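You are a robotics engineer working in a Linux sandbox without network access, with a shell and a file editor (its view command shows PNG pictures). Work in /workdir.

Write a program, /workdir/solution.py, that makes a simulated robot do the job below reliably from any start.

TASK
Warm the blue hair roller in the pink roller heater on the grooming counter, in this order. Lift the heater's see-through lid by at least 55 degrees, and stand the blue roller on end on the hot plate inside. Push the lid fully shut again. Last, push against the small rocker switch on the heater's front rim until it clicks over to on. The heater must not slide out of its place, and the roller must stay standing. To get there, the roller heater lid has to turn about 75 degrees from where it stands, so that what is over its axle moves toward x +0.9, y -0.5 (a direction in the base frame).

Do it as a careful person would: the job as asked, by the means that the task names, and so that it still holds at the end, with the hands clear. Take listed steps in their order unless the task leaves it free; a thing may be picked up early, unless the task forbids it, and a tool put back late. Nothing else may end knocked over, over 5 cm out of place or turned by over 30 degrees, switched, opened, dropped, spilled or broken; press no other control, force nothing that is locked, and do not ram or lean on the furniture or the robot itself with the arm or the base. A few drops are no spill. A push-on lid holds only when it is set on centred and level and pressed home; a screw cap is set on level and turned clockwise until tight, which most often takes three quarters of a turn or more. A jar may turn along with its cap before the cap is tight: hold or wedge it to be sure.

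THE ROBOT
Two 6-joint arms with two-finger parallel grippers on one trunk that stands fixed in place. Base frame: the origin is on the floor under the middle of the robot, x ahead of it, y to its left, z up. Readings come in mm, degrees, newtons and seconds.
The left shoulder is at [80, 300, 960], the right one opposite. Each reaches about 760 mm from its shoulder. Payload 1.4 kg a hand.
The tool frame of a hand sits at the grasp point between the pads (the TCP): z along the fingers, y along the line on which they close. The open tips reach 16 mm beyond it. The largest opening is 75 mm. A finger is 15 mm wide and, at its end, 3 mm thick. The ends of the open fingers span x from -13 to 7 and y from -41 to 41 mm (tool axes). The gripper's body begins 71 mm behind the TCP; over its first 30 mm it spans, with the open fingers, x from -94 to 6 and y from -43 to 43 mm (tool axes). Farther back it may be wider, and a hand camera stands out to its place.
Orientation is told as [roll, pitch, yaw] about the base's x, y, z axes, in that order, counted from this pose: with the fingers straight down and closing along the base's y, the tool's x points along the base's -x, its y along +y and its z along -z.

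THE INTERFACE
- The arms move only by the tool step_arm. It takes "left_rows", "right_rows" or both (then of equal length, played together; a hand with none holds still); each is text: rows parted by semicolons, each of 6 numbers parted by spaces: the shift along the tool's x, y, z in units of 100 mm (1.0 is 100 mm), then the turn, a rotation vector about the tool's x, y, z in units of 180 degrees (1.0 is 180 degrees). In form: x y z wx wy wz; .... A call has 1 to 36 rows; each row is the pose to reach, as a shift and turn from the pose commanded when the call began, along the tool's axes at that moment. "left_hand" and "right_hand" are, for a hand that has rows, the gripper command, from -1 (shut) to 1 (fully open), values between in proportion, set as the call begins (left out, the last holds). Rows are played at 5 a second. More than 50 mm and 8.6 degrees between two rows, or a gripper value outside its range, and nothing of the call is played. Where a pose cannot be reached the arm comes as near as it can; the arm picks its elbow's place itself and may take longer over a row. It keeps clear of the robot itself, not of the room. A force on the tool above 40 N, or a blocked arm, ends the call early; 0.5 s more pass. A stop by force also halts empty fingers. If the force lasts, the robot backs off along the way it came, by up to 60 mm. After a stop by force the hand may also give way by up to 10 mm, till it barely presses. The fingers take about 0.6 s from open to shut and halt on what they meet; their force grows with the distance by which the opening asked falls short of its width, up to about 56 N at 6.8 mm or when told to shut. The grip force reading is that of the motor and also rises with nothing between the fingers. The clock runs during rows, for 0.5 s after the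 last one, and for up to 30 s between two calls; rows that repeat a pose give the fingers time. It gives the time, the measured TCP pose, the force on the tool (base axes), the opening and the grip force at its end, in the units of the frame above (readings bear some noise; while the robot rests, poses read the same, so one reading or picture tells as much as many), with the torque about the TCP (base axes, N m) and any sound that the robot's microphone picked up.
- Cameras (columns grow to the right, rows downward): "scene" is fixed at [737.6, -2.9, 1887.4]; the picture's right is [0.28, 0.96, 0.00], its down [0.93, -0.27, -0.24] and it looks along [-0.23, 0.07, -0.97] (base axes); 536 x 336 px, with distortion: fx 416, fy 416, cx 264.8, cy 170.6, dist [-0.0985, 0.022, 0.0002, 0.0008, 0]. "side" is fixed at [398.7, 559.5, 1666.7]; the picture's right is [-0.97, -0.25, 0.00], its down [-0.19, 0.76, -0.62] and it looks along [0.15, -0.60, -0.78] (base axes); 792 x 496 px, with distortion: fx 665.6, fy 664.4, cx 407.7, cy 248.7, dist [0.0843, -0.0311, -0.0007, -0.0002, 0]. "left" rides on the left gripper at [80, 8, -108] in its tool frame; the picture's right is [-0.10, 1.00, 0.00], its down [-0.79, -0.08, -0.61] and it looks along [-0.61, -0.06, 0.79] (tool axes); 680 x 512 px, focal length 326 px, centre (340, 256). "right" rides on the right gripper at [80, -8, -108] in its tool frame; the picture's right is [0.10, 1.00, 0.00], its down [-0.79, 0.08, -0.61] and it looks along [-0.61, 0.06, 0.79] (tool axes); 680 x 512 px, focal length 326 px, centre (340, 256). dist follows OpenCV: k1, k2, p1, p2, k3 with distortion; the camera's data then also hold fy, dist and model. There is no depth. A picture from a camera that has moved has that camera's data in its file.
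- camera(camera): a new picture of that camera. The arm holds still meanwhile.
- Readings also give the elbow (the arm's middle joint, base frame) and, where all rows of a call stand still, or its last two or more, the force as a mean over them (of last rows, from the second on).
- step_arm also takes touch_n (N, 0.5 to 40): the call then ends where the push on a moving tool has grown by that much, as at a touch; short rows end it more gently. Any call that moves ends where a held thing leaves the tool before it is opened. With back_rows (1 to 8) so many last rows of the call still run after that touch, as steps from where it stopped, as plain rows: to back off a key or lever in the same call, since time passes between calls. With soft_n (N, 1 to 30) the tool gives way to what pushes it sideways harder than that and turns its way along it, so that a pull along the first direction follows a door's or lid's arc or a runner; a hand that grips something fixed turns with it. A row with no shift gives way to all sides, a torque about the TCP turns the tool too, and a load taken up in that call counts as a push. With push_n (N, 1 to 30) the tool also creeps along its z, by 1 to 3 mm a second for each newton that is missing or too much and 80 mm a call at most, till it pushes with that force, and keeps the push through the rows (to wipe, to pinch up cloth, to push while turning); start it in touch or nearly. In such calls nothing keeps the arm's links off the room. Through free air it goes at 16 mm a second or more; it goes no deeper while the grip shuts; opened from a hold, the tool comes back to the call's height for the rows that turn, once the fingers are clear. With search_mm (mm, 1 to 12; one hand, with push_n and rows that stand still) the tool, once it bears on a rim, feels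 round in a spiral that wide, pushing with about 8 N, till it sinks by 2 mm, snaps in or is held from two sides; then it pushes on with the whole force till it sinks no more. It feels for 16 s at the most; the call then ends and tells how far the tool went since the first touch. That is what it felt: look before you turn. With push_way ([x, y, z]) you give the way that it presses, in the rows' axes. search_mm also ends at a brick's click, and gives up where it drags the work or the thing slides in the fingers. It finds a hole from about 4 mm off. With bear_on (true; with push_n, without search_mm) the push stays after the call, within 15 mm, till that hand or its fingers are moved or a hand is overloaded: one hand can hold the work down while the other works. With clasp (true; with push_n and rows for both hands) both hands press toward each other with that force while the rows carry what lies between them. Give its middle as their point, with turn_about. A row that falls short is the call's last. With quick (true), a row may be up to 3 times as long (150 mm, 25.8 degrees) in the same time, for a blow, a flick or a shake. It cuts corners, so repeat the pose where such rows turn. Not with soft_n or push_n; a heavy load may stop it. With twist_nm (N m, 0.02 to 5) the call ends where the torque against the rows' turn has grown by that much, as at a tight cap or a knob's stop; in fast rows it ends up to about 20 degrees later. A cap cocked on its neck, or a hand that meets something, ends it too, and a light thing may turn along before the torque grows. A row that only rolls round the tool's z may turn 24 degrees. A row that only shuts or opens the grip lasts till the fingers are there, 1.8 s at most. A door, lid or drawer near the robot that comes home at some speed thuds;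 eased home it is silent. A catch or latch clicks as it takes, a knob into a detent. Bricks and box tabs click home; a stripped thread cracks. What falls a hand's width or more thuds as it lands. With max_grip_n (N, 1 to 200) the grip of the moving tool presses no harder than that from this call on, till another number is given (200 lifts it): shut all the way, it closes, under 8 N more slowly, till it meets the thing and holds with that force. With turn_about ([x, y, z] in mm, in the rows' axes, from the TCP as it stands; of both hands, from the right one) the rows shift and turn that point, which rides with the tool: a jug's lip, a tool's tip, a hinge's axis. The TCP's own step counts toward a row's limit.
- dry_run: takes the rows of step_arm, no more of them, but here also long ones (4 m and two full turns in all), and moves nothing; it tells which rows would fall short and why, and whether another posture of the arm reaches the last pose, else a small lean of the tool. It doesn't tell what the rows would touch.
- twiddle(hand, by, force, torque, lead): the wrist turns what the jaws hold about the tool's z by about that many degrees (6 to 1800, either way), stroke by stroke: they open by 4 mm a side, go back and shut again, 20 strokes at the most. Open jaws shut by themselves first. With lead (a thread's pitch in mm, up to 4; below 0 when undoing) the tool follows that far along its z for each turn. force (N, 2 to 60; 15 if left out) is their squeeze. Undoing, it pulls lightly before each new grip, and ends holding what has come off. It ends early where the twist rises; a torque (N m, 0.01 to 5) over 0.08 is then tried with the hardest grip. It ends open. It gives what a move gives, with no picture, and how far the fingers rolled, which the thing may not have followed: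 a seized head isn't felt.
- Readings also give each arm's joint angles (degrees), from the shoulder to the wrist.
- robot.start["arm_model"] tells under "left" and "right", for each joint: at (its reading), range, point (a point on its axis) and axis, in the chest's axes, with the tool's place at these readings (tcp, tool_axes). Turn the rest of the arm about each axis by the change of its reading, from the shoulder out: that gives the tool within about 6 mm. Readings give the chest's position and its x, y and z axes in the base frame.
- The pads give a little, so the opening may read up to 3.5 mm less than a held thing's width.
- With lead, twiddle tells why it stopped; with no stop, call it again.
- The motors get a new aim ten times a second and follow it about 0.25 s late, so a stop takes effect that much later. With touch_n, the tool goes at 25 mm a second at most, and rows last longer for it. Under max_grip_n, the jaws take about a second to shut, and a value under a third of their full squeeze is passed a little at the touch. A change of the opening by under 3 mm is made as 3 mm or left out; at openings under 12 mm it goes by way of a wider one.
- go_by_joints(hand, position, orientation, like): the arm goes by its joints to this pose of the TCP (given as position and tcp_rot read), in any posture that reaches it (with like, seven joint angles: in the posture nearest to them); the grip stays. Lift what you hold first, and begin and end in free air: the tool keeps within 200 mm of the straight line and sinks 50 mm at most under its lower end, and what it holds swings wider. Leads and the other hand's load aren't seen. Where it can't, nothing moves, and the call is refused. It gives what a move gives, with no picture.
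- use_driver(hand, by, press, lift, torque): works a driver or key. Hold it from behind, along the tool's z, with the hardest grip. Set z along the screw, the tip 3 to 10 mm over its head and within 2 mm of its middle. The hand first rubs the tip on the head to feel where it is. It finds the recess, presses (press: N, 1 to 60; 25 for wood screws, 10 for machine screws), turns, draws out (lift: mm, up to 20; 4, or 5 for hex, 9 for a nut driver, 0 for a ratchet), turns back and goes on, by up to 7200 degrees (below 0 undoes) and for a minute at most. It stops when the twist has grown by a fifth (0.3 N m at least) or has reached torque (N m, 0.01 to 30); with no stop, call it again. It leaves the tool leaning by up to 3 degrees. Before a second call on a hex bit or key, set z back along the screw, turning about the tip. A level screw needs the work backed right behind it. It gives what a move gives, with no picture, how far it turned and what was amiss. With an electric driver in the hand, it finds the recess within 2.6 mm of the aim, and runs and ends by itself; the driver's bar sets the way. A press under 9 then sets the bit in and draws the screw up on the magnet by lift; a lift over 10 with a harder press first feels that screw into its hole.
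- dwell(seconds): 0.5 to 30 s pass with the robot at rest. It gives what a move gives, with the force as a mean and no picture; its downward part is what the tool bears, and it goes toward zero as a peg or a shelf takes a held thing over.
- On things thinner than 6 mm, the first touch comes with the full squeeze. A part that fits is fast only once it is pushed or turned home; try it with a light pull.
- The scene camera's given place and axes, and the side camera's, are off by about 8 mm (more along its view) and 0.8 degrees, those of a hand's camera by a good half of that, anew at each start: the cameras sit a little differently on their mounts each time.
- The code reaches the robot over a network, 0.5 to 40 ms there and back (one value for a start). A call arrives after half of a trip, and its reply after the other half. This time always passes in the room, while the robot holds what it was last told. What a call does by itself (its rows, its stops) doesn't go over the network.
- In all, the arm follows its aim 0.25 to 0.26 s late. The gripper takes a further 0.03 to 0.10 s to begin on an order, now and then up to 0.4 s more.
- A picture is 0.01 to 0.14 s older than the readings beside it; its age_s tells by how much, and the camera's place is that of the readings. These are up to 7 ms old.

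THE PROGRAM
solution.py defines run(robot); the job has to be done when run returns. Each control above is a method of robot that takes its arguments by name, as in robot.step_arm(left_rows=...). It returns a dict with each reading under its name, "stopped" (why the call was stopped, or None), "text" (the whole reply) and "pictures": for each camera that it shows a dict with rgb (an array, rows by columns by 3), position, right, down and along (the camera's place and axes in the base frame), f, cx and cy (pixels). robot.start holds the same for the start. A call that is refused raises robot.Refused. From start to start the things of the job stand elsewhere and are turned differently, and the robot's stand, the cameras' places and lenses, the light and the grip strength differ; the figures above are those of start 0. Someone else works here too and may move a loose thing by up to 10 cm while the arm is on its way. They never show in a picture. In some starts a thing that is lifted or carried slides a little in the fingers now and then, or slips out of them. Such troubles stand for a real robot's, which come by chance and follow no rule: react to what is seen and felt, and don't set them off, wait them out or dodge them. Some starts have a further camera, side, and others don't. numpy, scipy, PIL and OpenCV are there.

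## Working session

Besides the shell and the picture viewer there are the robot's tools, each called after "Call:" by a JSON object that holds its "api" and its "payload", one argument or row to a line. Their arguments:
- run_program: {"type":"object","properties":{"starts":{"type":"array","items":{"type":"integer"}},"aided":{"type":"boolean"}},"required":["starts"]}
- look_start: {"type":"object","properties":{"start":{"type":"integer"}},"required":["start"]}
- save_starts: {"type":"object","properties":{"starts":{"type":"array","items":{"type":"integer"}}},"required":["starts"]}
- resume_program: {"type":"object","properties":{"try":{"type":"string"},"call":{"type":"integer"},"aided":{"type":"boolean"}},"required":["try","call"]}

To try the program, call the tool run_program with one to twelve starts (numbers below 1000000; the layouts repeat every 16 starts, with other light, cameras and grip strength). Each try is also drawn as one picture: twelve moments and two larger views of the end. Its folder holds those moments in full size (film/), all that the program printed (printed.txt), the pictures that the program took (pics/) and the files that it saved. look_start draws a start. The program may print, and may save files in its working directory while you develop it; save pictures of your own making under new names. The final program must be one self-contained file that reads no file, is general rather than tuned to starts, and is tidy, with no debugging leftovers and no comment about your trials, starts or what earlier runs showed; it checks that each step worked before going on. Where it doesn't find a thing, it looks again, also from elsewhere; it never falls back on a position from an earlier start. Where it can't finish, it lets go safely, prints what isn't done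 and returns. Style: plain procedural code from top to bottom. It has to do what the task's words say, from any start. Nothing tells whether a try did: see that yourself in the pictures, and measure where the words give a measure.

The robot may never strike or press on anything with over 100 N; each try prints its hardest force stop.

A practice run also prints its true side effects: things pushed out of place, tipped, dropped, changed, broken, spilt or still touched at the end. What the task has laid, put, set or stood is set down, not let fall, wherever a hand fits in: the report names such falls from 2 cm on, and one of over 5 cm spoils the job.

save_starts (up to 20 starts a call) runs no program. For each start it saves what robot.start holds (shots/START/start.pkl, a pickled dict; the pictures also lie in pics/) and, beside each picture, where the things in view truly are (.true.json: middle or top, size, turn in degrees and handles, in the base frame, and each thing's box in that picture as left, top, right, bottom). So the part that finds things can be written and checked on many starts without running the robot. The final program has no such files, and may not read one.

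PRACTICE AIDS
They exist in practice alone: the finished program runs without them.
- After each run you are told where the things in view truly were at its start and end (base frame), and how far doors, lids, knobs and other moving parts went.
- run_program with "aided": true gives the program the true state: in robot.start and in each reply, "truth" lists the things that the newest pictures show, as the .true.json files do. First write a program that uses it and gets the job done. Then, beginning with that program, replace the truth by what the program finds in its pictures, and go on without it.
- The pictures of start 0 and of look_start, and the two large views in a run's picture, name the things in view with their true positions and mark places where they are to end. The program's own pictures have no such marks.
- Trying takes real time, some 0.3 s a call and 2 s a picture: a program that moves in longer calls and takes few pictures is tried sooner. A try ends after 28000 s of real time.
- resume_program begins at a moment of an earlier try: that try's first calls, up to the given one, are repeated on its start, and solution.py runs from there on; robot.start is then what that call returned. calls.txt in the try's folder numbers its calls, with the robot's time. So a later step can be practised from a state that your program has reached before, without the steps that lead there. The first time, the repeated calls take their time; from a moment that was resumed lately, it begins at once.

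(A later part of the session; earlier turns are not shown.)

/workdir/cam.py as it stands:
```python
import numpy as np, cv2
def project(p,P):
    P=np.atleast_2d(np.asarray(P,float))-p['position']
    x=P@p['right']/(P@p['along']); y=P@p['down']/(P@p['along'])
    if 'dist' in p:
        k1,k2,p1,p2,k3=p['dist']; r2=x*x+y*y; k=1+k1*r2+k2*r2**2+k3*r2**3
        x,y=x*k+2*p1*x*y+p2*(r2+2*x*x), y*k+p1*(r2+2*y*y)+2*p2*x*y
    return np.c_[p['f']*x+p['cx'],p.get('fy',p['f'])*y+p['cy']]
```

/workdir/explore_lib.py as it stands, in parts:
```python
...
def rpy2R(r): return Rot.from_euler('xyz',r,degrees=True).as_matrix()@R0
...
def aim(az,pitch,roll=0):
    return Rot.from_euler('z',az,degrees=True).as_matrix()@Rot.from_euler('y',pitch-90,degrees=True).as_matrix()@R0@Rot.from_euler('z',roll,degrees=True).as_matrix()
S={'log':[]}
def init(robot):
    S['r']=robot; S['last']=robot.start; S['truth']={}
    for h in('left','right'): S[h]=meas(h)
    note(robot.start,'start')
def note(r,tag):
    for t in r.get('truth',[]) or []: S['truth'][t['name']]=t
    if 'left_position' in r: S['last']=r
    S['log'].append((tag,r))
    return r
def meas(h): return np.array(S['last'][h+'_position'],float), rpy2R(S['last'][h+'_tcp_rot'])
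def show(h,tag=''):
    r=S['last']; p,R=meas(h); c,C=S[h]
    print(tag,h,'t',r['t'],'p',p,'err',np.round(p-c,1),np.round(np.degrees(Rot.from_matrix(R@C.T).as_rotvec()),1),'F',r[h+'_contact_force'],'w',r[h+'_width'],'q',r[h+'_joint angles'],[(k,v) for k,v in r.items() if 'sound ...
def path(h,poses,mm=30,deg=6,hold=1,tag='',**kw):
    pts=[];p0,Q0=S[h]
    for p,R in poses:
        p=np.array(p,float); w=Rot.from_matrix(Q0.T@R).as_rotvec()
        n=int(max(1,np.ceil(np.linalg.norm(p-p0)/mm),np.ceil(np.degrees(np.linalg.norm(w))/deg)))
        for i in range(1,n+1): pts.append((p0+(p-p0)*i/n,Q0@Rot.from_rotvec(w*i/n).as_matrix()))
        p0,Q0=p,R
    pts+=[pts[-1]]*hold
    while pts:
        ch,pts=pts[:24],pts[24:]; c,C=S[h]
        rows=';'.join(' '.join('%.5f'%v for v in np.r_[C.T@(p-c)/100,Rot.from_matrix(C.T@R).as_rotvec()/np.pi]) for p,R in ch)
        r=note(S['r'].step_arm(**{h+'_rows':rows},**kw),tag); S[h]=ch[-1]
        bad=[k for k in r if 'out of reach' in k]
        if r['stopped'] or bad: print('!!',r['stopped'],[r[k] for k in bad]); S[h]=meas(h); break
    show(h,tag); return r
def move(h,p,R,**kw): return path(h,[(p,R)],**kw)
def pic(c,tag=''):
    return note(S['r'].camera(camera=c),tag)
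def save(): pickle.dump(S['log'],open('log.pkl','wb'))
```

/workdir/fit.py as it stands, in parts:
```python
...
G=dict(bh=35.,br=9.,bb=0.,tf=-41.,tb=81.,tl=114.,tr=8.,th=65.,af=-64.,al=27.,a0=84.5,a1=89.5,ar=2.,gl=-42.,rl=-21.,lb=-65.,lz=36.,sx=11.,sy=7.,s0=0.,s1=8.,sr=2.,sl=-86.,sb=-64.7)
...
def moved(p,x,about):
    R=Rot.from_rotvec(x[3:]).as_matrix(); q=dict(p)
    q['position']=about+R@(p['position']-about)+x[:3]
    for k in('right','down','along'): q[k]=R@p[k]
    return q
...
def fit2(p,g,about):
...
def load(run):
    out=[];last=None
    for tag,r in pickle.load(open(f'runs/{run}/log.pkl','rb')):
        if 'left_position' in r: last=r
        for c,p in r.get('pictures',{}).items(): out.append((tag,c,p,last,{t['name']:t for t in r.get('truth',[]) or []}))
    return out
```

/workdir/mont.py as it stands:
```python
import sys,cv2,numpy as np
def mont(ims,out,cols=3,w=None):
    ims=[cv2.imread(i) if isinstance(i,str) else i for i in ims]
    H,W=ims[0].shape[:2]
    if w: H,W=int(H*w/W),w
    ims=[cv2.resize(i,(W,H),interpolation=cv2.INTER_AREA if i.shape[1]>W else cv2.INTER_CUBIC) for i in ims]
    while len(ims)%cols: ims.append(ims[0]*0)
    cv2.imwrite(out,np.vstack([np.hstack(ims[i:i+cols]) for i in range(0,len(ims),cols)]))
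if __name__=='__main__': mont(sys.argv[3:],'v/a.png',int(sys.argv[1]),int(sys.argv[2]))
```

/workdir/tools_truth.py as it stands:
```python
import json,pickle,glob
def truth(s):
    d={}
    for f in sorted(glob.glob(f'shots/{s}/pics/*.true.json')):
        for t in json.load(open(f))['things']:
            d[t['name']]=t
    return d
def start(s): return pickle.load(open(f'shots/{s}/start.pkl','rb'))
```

View /workdir/v/a.png

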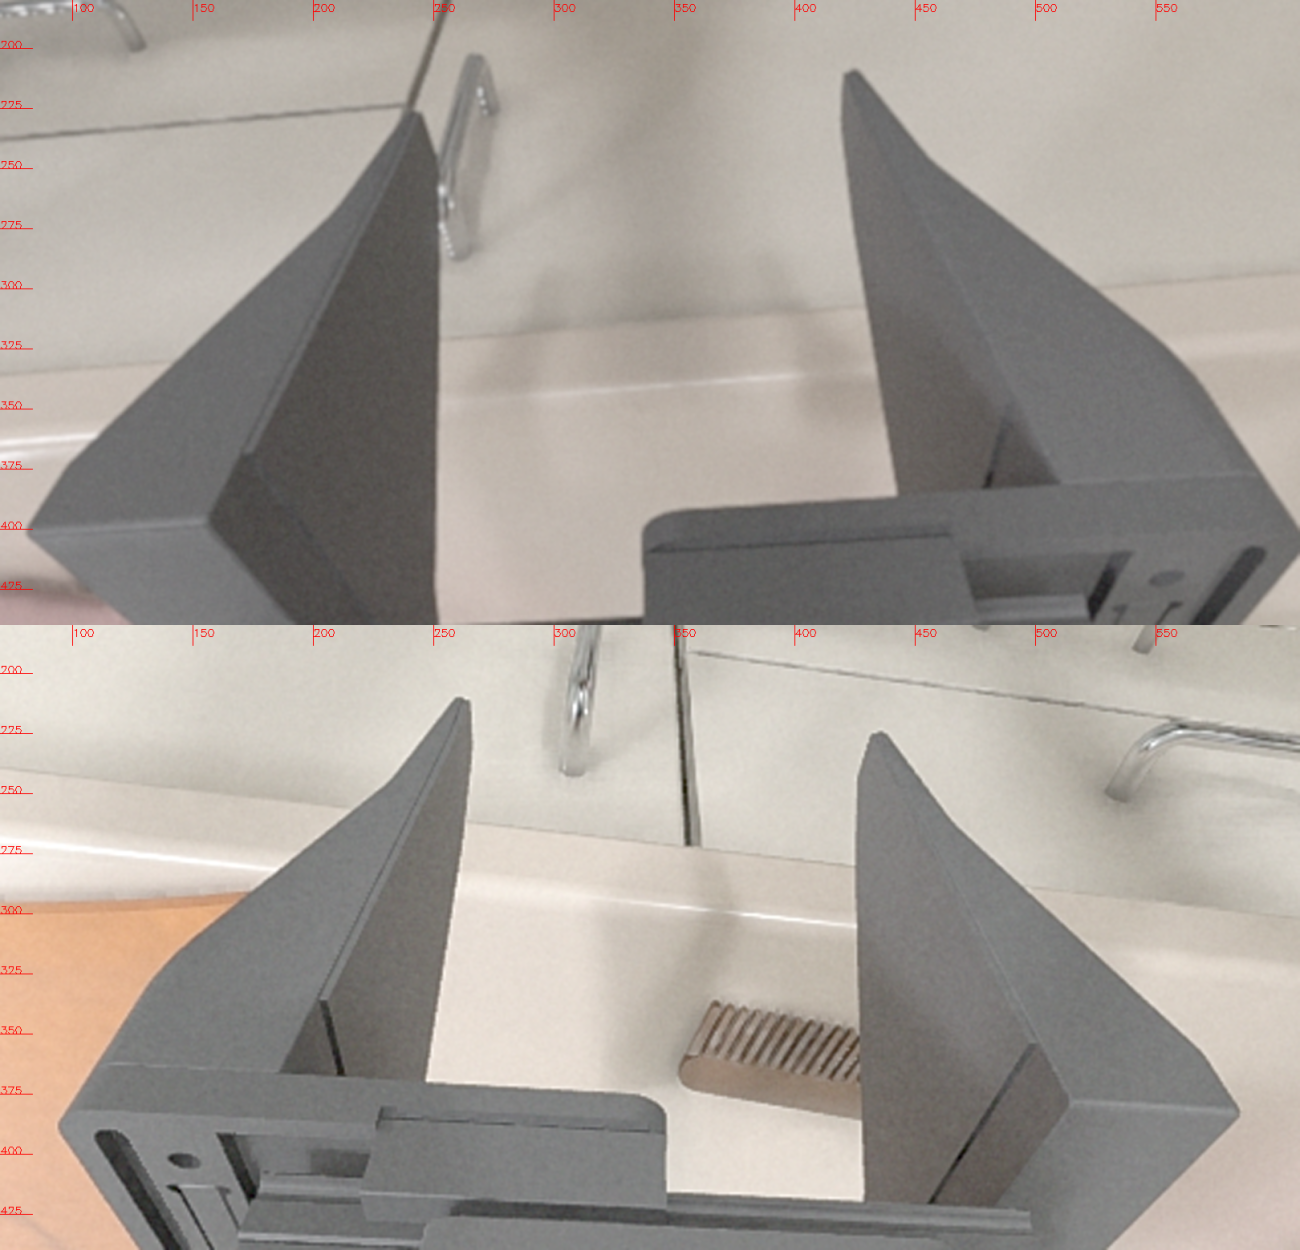

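```bash
cd /workdir; cat > fing.py <<'E'
from fit import *
from tools_truth import start
def tool_cam(p,r,h):
    R=rpy2R(r[h+'_tcp_rot']); q=dict(p); q['position']=R.T@(p['position']-np.array(r[h+'_position']))
    for k in('right','down','along'): q[k]=R.T@p[k]
    return q
def back(p,uv,ax,val):
    d=p['along']+p['right']*(uv[0]-p['cx'])/p['f']+p['down']*(uv[1]-p['cy'])/p['f']
    return p['position']+d*(val-p['position'][ax])/d[ax]
def pts(F,w,s_list):
    P=[];T=[]
    for sg in(1,-1):
        Q=F+[0,w/2,0]; Q=Q*[1,sg,1]
        for i,s in enumerate(s_list):
            P+=list(Q[i]+np.outer(s,Q[i+1]-Q[i])); T+=[(Q[i+1]-Q[i])*sg]*len(s)
    return np.array(P),np.array(T)
SL=[np.linspace(.05,.9,14),np.linspace(.2,.8,4),np.array([.5,.5,.5,.5]),np.linspace(.15,.85,8),np.linspace(.1,.95,14)]
def srch(p,F,w,V,rng):
    P,T=pts(F,w,SL); uv=project(p,P); t=project(p,P+T*.01)-uv; t/=np.linalg.norm(t,axis=1)[:,None]; n=t[:,::-1]*[1,-1]
    s=np.arange(-rng-2,rng+2.1,.5); X=uv[:,None]+s[None,:,None]*n[:,None]
    f=map_coordinates(V,[X[...,1],X[...,0]],order=1); g=f[:,6:-2]-f[:,2:-6]; ss=s[4:-4]
    i=g.argmax(1); ok=(g.max(1)>0.15)&(i>0)&(i<len(ss)-1); i=np.clip(i,1,len(ss)-2); a,b,c=(g[np.arange(len(i)),i+k] for k in(-1,0,1))
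    off=ss[i]+np.clip(0.25*(a-c)/np.minimum(a-2*b+c,-1e-6),-.5,.5)
    return ok,uv+off[:,None]*n,n
if __name__=='__main__':
    st=start(2); p=tool_cam(st['pictures']['left'],st,'left'); print(p['position'])
    F=np.array([back(p,(438,360),1,37.55),back(p,(419.5,228),1,37.55),back(p,(421,210),0,6),back(p,(426,209),0,6),back(p,(457,247),0,6),back(p,(540,313),0,6)])-[0,37.55,0]
    print(F.round(1))
    W=[]
    for s in range(16):
        st=start(s)
        for h in('left','right'):
            p=tool_cam(st['pictures'][h],st,h); V=np.sqrt(cv2.GaussianBlur(p['rgb'].astype(np.float32).mean(2),(0,0),.7))/4
            W.append(dict(p=p,V=V,w=st[h+'_width'],x=np.zeros(6),h=h,s=s))
    sig=np.r_[3,3,3,.005,.005,.005]
    def r1(v,F,x):
        ok,uv,n=v['m']; return np.r_[((project(moved(v['p'],x,v['p']['position']),pts(F,v['w'],SL)[0])-uv)*n).sum(1)*ok/0.7,x/sig]
    free=[(0,2),(1,0),(1,2),(2,2),(3,1),(3,2),(4,1),(4,2),(5,1)]
    for it,rng in enumerate((25,15,8,5,3,3,3,3,3)):
        for v in W:
            v['m']=srch(moved(v['p'],v['x'],v['p']['position']),F,v['w'],v['V'],rng)
            v['x']=least_squares(lambda x:r1(v,F,x),v['x'],loss='soft_l1',x_scale=sig).x
        if it>1:
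            H=np.eye(len(free))*.01;b=np.zeros(len(free));rr=[]
            for v in W:
                r=r1(v,F,v['x']); w=1/np.sqrt(1+r**2); w[-6:]=1; J=[]; rr+=list(r[:-6][v['m'][0]]*.7)
                for i in free: FF=F.copy(); FF[i]+=.05; J.append((r1(v,FF,v['x'])-r)/.05)
                J=np.array(J).T*w[:,None]; Jx=np.array([r1(v,F,v['x']+d)-r for d in np.diag(sig*.02)]).T*w[:,None]
                J-=Jx@np.linalg.lstsq(Jx,J,rcond=None)[0]; H+=J.T@J; b+=J.T@(r*w)
            for i,d in zip(free,-np.linalg.solve(H,b)): F[i]+=d
            F[2,2]=F[3,2]=(F[2,2]+F[3,2])/2; F[2,1]=0
    print(np.median(np.abs(rr))); print(F.round(1))
    X=np.array([np.r_[v['x'][:3],np.degrees(v['x'][3:])] for v in W]); print(X[::2].mean(0).round(2),X[1::2].mean(0).round(2),X.std(0).round(2))
    for v,x in zip(W,X):
        if v['s'] in(0,3,4): print(v['s'],v['h'],x.round(1),v['m'][0].sum())
    print([int(v['m'][0].sum()) for v in W])
E
python3 fing.py
```

```text
[  80.33912992    7.69484376 -108.00885881]
[[-43.2   0.  -25.3]
 [ -8.8   0.   25. ]
 [  6.   -1.7  16.8]
 [  6.    0.6  17.3]
 [  6.    5.9 -11.5]
 [  6.   19.7 -45. ]]
0.1760602798358057
[[-43.2   0.  -37. ]
 [-10.6   0.   11.9]
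 [  6.    0.   11.3]
 [  6.    2.3  11.3]
 [  6.    6.4 -15. ]
 [  6.   18.9 -45. ]]
[-2.25  0.5  -1.15 -0.01  0.18 -0.01] [-1.98  0.39 -0.31 -0.13  0.26 -0.01] [4.19 2.88 5.47 0.23 0.28 0.19]
0 left [-3.5  1.5 -4.8 -0.3  0.1 -0. ] 88
0 right [ 4.9 -1.8 -3.  -0.1  0.7  0.1] 86
3 left [-0.6 -6.8 -3.5 -0.   0.5 -0.4] 88
3 right [ 1.7  2.  -1.9 -0.   0.6 -0.1] 87
4 left [-2.5  2.4  3.4  0.2  0.4  0.2] 86
4 right [-0.9 -3.5 -4.7  0.   0.3  0.1] 88
[88, 86, 88, 88, 88, 87, 88, 87, 86, 88, 88, 87, 88, 88, 86, 88, 88, 86, 87, 88, 88, 88, 88, 87, 88, 86, 86, 87, 88, 88, 88, 87]
```

```bash
cd /workdir; cat > t4.py <<'E'
from fing import *
L=load('002_start0')
ims=[]
for i in (4,5,6):
    tag,c,p,last,T=L[i]; print(c,last[c+'_width'])
    V=cv2.GaussianBlur(p['rgb'].astype(np.float32).mean(2),(0,0),.5)
    for y in (215,225,235,245,260,280,300):
        row=V[y,180:520]; thr=(np.median(row)+row.min())/2; d=row<62
        e=np.nonzero(d[1:]!=d[:-1])[0]+180.5; print('  ',y,e)
    ims.append(cv2.resize((255*(p['rgb'][190:330,220:460,::-1]/255.)**.55).astype(np.uint8),None,fx=3,fy=3,interpolation=cv2.INTER_CUBIC))
from mont import mont
mont(ims[:2],'v/a.png',2)
E
python3 t4.py
```

```text
left 75.1
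   215 [417.5 434.5]
   225 [238.5 250.5 300.5 331.5 360.5 443.5 444.5 450.5]
   235 [213.5 301.5 360.5 453.5]
   245 [199.5 209.5 216.5 219.5 462.5]
   260 [194.5 206.5 482.5 506.5 517.5]
   280 [184.5 188.5 298.5 299.5 300.5 303.5 307.5 363.5 369.5 381.5 382.5 419.5
 421.5 422.5 508.5]
   300 [256.5 426.5]
left 0.0
   215 [249.5 250.5 257.5 260.5 264.5 265.5 327.5 337.5]
   225 [323.5 341.5]
   235 [320.5 344.5]
   245 [316.5 347.5]
   260 [306.5 359.5 415.5 467.5]
   280 [290.5 375.5]
   300 [189.5 202.5 276.5 439.5 440.5 453.5 473.5 479.5 491.5 510.5]
left 74.8
   215 [310.5 312.5 338.5 413.5 415.5 435.5 483.5 486.5]
   225 [238.5 251.5 263.5 284.5 416.5 442.5 481.5 484.5]
   235 [188.5 231.5 254.5 417.5 450.5 481.5 483.5]
   245 [190.5 192.5 205.5 223.5 255.5 400.5 403.5 417.5 470.5 481.5 484.5]
   260 [194.5 202.5 207.5 211.5 255.5 329.5 330.5 397.5 399.5 402.5 403.5 420.5
 485.5]
   280 [188.5 256.5 276.5 278.5 423.5 507.5]
   300 [256.5 280.5 345.5 426.5]
```

View /workdir/v/a.png

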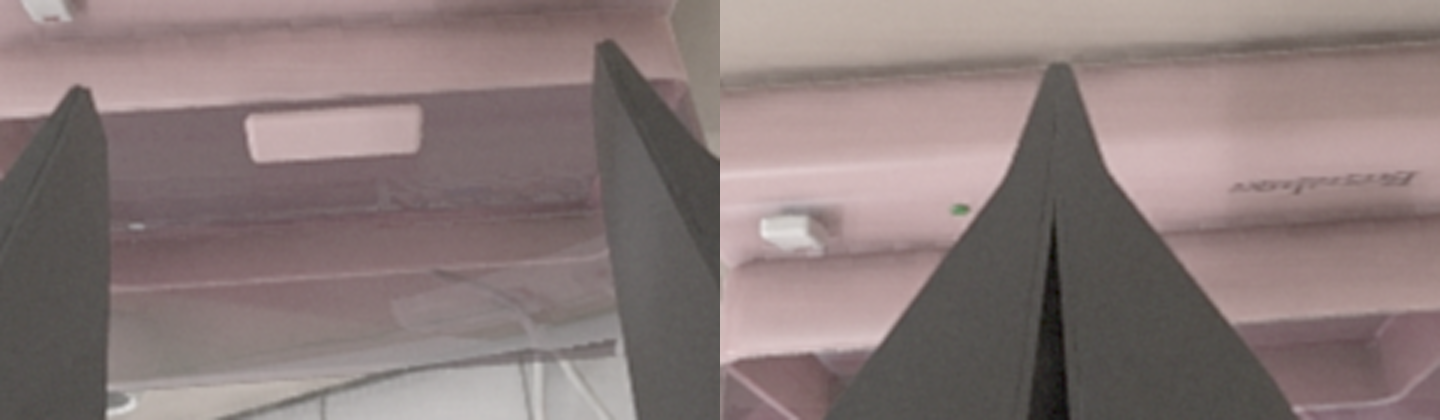

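```bash
cd /workdir; cat > dev_vis.py <<'E'
FING=np.array([[-41.7,0,-36],[-9.1,0,12.9],[7.5,0,12.3],[7.5,2.3,12.3],[7.5,6.4,-14],[7.5,18.9,-44]])
G.update({'bh': 35., 'br': 10.7, 'bb': -0.3, 'tf': -42.0, 'tb': 82.5, 'tl': 115.7, 'tr': 11.6, 'th': 66.4, 'af': -60.9, 'al': 25.3, 'a0': 84.7, 'a1': 89.3, 'ar': 2.0, 'gl': -40.0, 'rl': -19.9, 'lb': -64.4, 'lz': 35.3, 'sx': 11.1, 'sy': 6.5, 's0': 0.5, 's1': 6.8, 'sr': 2.0, 'sl': -85.2, 'sb': -64.7})
def mount(st,h):
    p=tool_cam(st['pictures'][h],st,h); V=np.sqrt(cv2.GaussianBlur(p['rgb'].astype(np.float32).mean(2),(0,0),.7))/4; x=np.zeros(6); sig=np.r_[4,4,4,.005,.005,.005]; w=st[h+'_width']
    for rng in (25,15,8,5,3):
        ok,uv,n=srch(moved(p,x,p['position']),FING,w,V,rng)
        x=least_squares(lambda x:np.r_[((project(moved(p,x,p['position']),pts(FING,w,SL)[0])-uv)*n).sum(1)*ok/0.7,x/sig],x,loss='soft_l1',x_scale=sig).x
    q=moved(p,x,p['position']); return {k:q[k] for k in('position','right','down','along')}
def setup(robot):
    init(robot); T=S['truth']; o=np.array(T['roller heater']['centre']); o[2]=850; S['o']=o; S['Rh']=Rot.from_euler('z',-30,degrees=True).as_matrix()
    for h in('left','right'): S[h+'m']=mount(robot.start,h); S[h+'e']=np.zeros(6)
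def read_h(h):
    p,R=meas(h); return S['Rh'].T@(p-S['o']),S['Rh'].T@R
def true_h(h):
    p,R=read_h(h); e=S[h+'e']; return p+e[:3],Rot.from_rotvec(e[3:]).as_matrix()@R
def locate(h,g=None,tag=''):
    r=pic(h,tag); q=dict(r['pictures'][h]); p,R=read_h(h); m=S[h+'m']
    q['position']=p+R@m['position']
    for k in('right','down','along'): q[k]=R@m[k]
    sc,x,mm=fit2(q,g or G,p); S[h+'e']=x; log('loc',h,x[:3].round(1),np.degrees(x[3:]).round(1),sc,'true',true_h(h)[0].round(1))
def to_read(h,p,R):
    e=S[h+'e']; return S['o']+S['Rh']@(np.array(p,float)-e[:3]),S['Rh']@Rot.from_rotvec(-e[3:]).as_matrix()@R
def go(h,poses,**kw): return path(h,[to_read(h,p,R) for p,R in poses],**kw)
def state(h,tag=''):
    r=S['last']; T=S['truth']
    log(tag,'t',r['t'],'tcp',true_h(h)[0].round(1),'lag',(S['Rh'].T@(meas(h)[0]-S[h][0])).round(1),'F',(S['Rh'].T@r[h+'_contact_force']).round(1),'w',r[h+'_width'],'lid',T['roller heater lid']['now'],'sw',T['roller heater switch']['now'],'heater',T['roller heater']['centre'][:2],T['roller heater']['yaw'],[(k,v) for k,v in r.items() if k not in S['log'][1][1] and k not in('pictures','truth')])
def log(*a): print(*a,file=open('log.txt','a'))
def lidpt(th,r,u):
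    t=np.radians(th); return np.array([84.2-r*np.cos(t)+u*np.sin(t),0,66+r*np.sin(t)+u*np.cos(t)])
E
cat > build_dev.py <<'E'
import sys,re
def strip(f):
    s=open(f).read().split("if __name__==")[0]
    return '\n'.join(l for l in s.split('\n') if not re.match(r'from (cam|kin|fit|tools_truth) import',l))+'\n'
s=''.join(strip(f) for f in('cam.py','kin.py','fit.py','fing.py','explore_lib.py','dev_vis.py',sys.argv[1]))
s=s.replace("    show(h,tag); return r","    return r")
open('solution.py','w').write(s)
E
cat > e1.py <<'E'
def run(robot):
    setup(robot); h='left'
    move(h,[420,300,1000],aim(0,70))
    go(h,[([-150,0,150],aim(0,50))],hold=3); locate(h)
    go(h,[([-110,0,130],aim(0,25,45)),([-100,0,95],aim(0,15,90))],hold=3,left_hand=-0.25); locate(h); state(h)
    go(h,[([-85,0,90],aim(0,15,90))],hold=3); locate(h); state(h)
    go(h,[(lidpt(0,146,23),aim(0,15,90))],hold=3,mm=10); locate(h); state(h,'caged')
    for th in (5,10,15,20,30,40):
        go(h,[(lidpt(th,146,23),aim(0,15+th*.2,90))],hold=2,mm=8); pic('side'); state(h,th)
    go(h,[(lidpt(40,190,5),aim(0,23,90))],hold=5,mm=8); pic('side'); state(h,'out'); pic(h)
    save()
E
python3 build_dev.py e1.py; python3 -c "import solution"
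```

```text
(no output)
```

Call:
{"api": "run_program", "payload": {
  "starts": [0],
  "aided": true
}}

```text
start 0: the program ran to its end; ended at 26 s after 24 calls; force stops 0; side effects: none; picture: runs/004_start0/film.png
truly, at the start (base frame, mm): roller heater lid middle [683.0, 148.0, 950.0], turned to -0.0 degrees (shut 0.0, open 95.0); blue hair roller middle [633.0, -43.0, 878.0], turned -76.0 degrees; roller heater hot plate top [684.0, 148.0, 889.0], turned -120.0 degrees; roller heater switch middle [569.0, 116.0, 889.0], turned to -12.0 degrees (shut -12.0, open 12.0); comb middle [524.0, -140.0, 852.0], turned -98.0 degrees; orange flannel middle [595.0, -421.0, 853.0], its own corners [[464.0, -334.0, 853.0], [506.0, -548.0, 853.0], [722.0, -506.0, 853.0], [680.0, -292.0, 853.0]], 100% lying open; roller heater middle [667.0, 158.0, 882.0], turned -120.0 degrees; electric toothbrush middle [694.0, -200.0, 958.0], turned -90.0 degrees; hair dryer middle [727.0, 490.0, 889.0], turned -90.0 degrees; pink bath sponge middle [574.0, -620.0, 870.0]; grooming counter top drawer middle [640.0, 0.0, 709.0], slid to 0.0 (shut 0.0, open 336.0)
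truly, at the end (base frame, mm): roller heater lid middle [721.0, 126.0, 980.0], turned to 33.1 degrees (shut 0.0, open 95.0); blue hair roller middle [633.0, -43.0, 878.0], turned -76.0 degrees; roller heater hot plate top [698.0, 140.0, 889.0], turned -120.0 degrees; roller heater switch middle [582.0, 109.0, 889.0], turned to -12.0 degrees (shut -12.0, open 12.0); roller heater middle [681.0, 150.0, 882.0], turned -120.0 degrees; comb middle [524.0, -140.0, 852.0], turned -98.0 degrees; orange flannel middle [595.0, -421.0, 853.0], its own corners [[464.0, -334.0, 853.0], [506.0, -548.0, 853.0], [722.0, -506.0, 853.0], [680.0, -292.0, 853.0]], 100% lying open; roller heater cord middle [893.0, 138.0, 908.0]; electric toothbrush middle [694.0, -200.0, 958.0], turned -90.0 degrees; hair dryer middle [727.0, 490.0, 889.0], turned -90.0 degrees; roller heater plug middle [975.0, 185.0, 1053.0], turned -90.0 degrees; toothbrush charger plug middle [975.0, 115.0, 1053.0], turned -90.0 degrees; pink bath sponge middle [574.0, -620.0, 870.0]; grooming counter top drawer middle [640.0, 0.0, 709.0], slid to 0.0 (shut 0.0, open 336.0); toothbrush charger cord middle [940.0, 43.0, 889.0]; counter power point third switch middle [987.0, 115.0, 1096.0], turned to 12.0 degrees (shut -12.0, open 12.0)
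truly, parts that move: roller heater lid turns from 0 (shut) to 95 (open) degrees: -0 at the start, -0 to 33.1 on the way, 33.1 at the end; roller heater switch turns from -12 (shut) to 12 (open) degrees: -12 at the start, -12 to -12 on the way, -12 at the end; grooming counter top drawer slides from 0 (shut) to 336 (open) mm: 0 at the start, 0 to 0 on the way, 0 at the end; counter power point third switch turns from -12 (shut) to 12 (open) degrees: 12 at the start, 12 to 12 on the way, 12 at the end; counter power point fourth switch turns from -12 (shut) to 12 (open) degrees: -12 at the start, -12 to -12 on the way, -12 at the end
```

```bash
cd /workdir; cat runs/004_start0/log.txt
```

```text
loc left [-0.7  0.   9.4] [ 3.4 -2.3 -2.2] 241 true [-155.1    1.2  160.8]
loc left [-7.2 -6.1 16.8] [ 4.1 -2.2 -1.1] 148 true [-106.7   -4.7  106.7]
 t 8.9 tcp [-106.7   -4.7  106.7] lag [-0.2  1.5  4.3] F [-0.2 -0.2  2.2] w 28.4 lid -0.0 sw -12.0 heater [667.0, 158.0] -120.0 [('left_mean force', [0.2, 0.34, 2.56]), ('right_mean force', [-0.31, -0.36, -0.21])]
loc left [-6.8 -7.3 16.4] [ 4.  -2.6 -1.5] 129 true [-88.1  -2.5  88.5]
 t 10.9 tcp [-88.1  -2.5  88.5] lag [-3.5 -1.3 -1.1] F [-3.4 -2.2  1.5] w 28.4 lid -0.0 sw -12.0 heater [667.0, 158.0] -120.0 [('left_mean force', [-4.45, 0.21, 1.03]), ('right_mean force', [-0.11, 0.14, -0.08])]
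loc left [-16.   -3.9  15.8] [ 4.9 -8.2  0.4] 101 true [-73.6   3.2  92.5]
caged t 13.2 tcp [-73.6   3.2  92.5] lag [-2.6 -0.2  4.1] F [-4.  -0.9  0.5] w 28.4 lid -0.0 sw -12.0 heater [667.0, 158.0] -120.0 [('left_mean force', [-4.33, 1.32, 1.24]), ('right_mean force', [0.46, -0.08, -0.25])]
5 t 15.3 tcp [-67.3   4.1  84.8] lag [ -8.1   4.1 -16.8] F [-2.  -1.  -2.7] w 28.4 lid 0.0 sw -12.0 heater [672.0, 155.0] -120.0 [('left_mean force', [-2.05, 0.92, -3.06]), ('right_mean force', [0.25, 0.16, 0.12])]
10 t 16.7 tcp [-64.3   5.1  96. ] lag [ -8.7   5.1 -18. ] F [-3.4 -0.1 -3.3] w 28.4 lid 0.7 sw -12.0 heater [675.0, 153.0] -120.0 [('left_mean force', [-2.82, 1.8, -3.21]), ('right_mean force', [-0.03, 0.11, 0.26])]
15 t 18.0 tcp [-59.3   4.9 107.1] lag [ -8.5   4.9 -18.9] F [-3.1  1.  -3. ] w 28.4 lid 1.9 sw -12.0 heater [679.0, 151.0] -120.0 [('left_mean force', [-2.68, 1.82, -2.76]), ('right_mean force', [-0.28, -0.16, -0.02])]
20 t 19.4 tcp [-52.1   5.  120.4] lag [ -6.9   5.  -17.1] F [-2.6  0.1 -2.9] w 28.4 lid 7.5 sw -12.0 heater [681.0, 150.0] -120.0 [('left_mean force', [-3.16, 1.84, -2.88]), ('right_mean force', [0.13, -0.2, 0.03])]
30 t 21.2 tcp [-36.4   3.3 155. ] lag [-5.7  3.3 -3.9] F [-5.5 -0.3 -1.5] w 28.4 lid 22.3 sw -12.0 heater [681.0, 150.0] -120.0 [('left_mean force', [-6.12, 1.54, -1.54]), ('right_mean force', [0.09, -0.07, 0.2])]
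40 t 22.9 tcp [-17.5   2.7 175.3] lag [-4.7  2.7 -2.2] F [-5.9 -1.2 -1. ] w 28.4 lid 33.1 sw -12.0 heater [681.0, 150.0] -120.0 [('left_mean force', [-7.69, 2.2, -1.62]), ('right_mean force', [0.18, -0.05, -0.08])]
out t 25.7 tcp [-56.8  -0.5 185.8] lag [ 1.4 -0.5 -6.2] F [ 5.1  1.3 -0.4] w 28.4 lid 33.1 sw -12.0 heater [681.0, 150.0] -120.0 [('left_mean force', [6.1, -1.67, 0.74]), ('right_mean force', [-0.12, 0.0, -0.15])]
```

```bash
cd /workdir; ls runs/004_start0/pics | grep png | tr '\n' ' '; python3 -c "
import cv2,glob,numpy as np
from mont import mont
P='runs/004_start0/pics/'
s=[cv2.imread(f)[200:470,160:460] for f in sorted(glob.glob(P+'*side.png'))[1:]]
l=[cv2.imread(f)[0:360,140:540] for f in sorted(glob.glob(P+'*left.png'))[3:]]
mont([s[0],s[1],s[3],s[6],l[1],l[2]],'v/a.png',3,600)
"
```

```text
000_left.png 000_right.png 000_scene.png 000_side.png 003_left.png 006_left.png 008_left.png 010_left.png 013_side.png 015_side.png 017_side.png 019_side.png 022_side.png 024_side.png 026_side.png 027_left.png 
```

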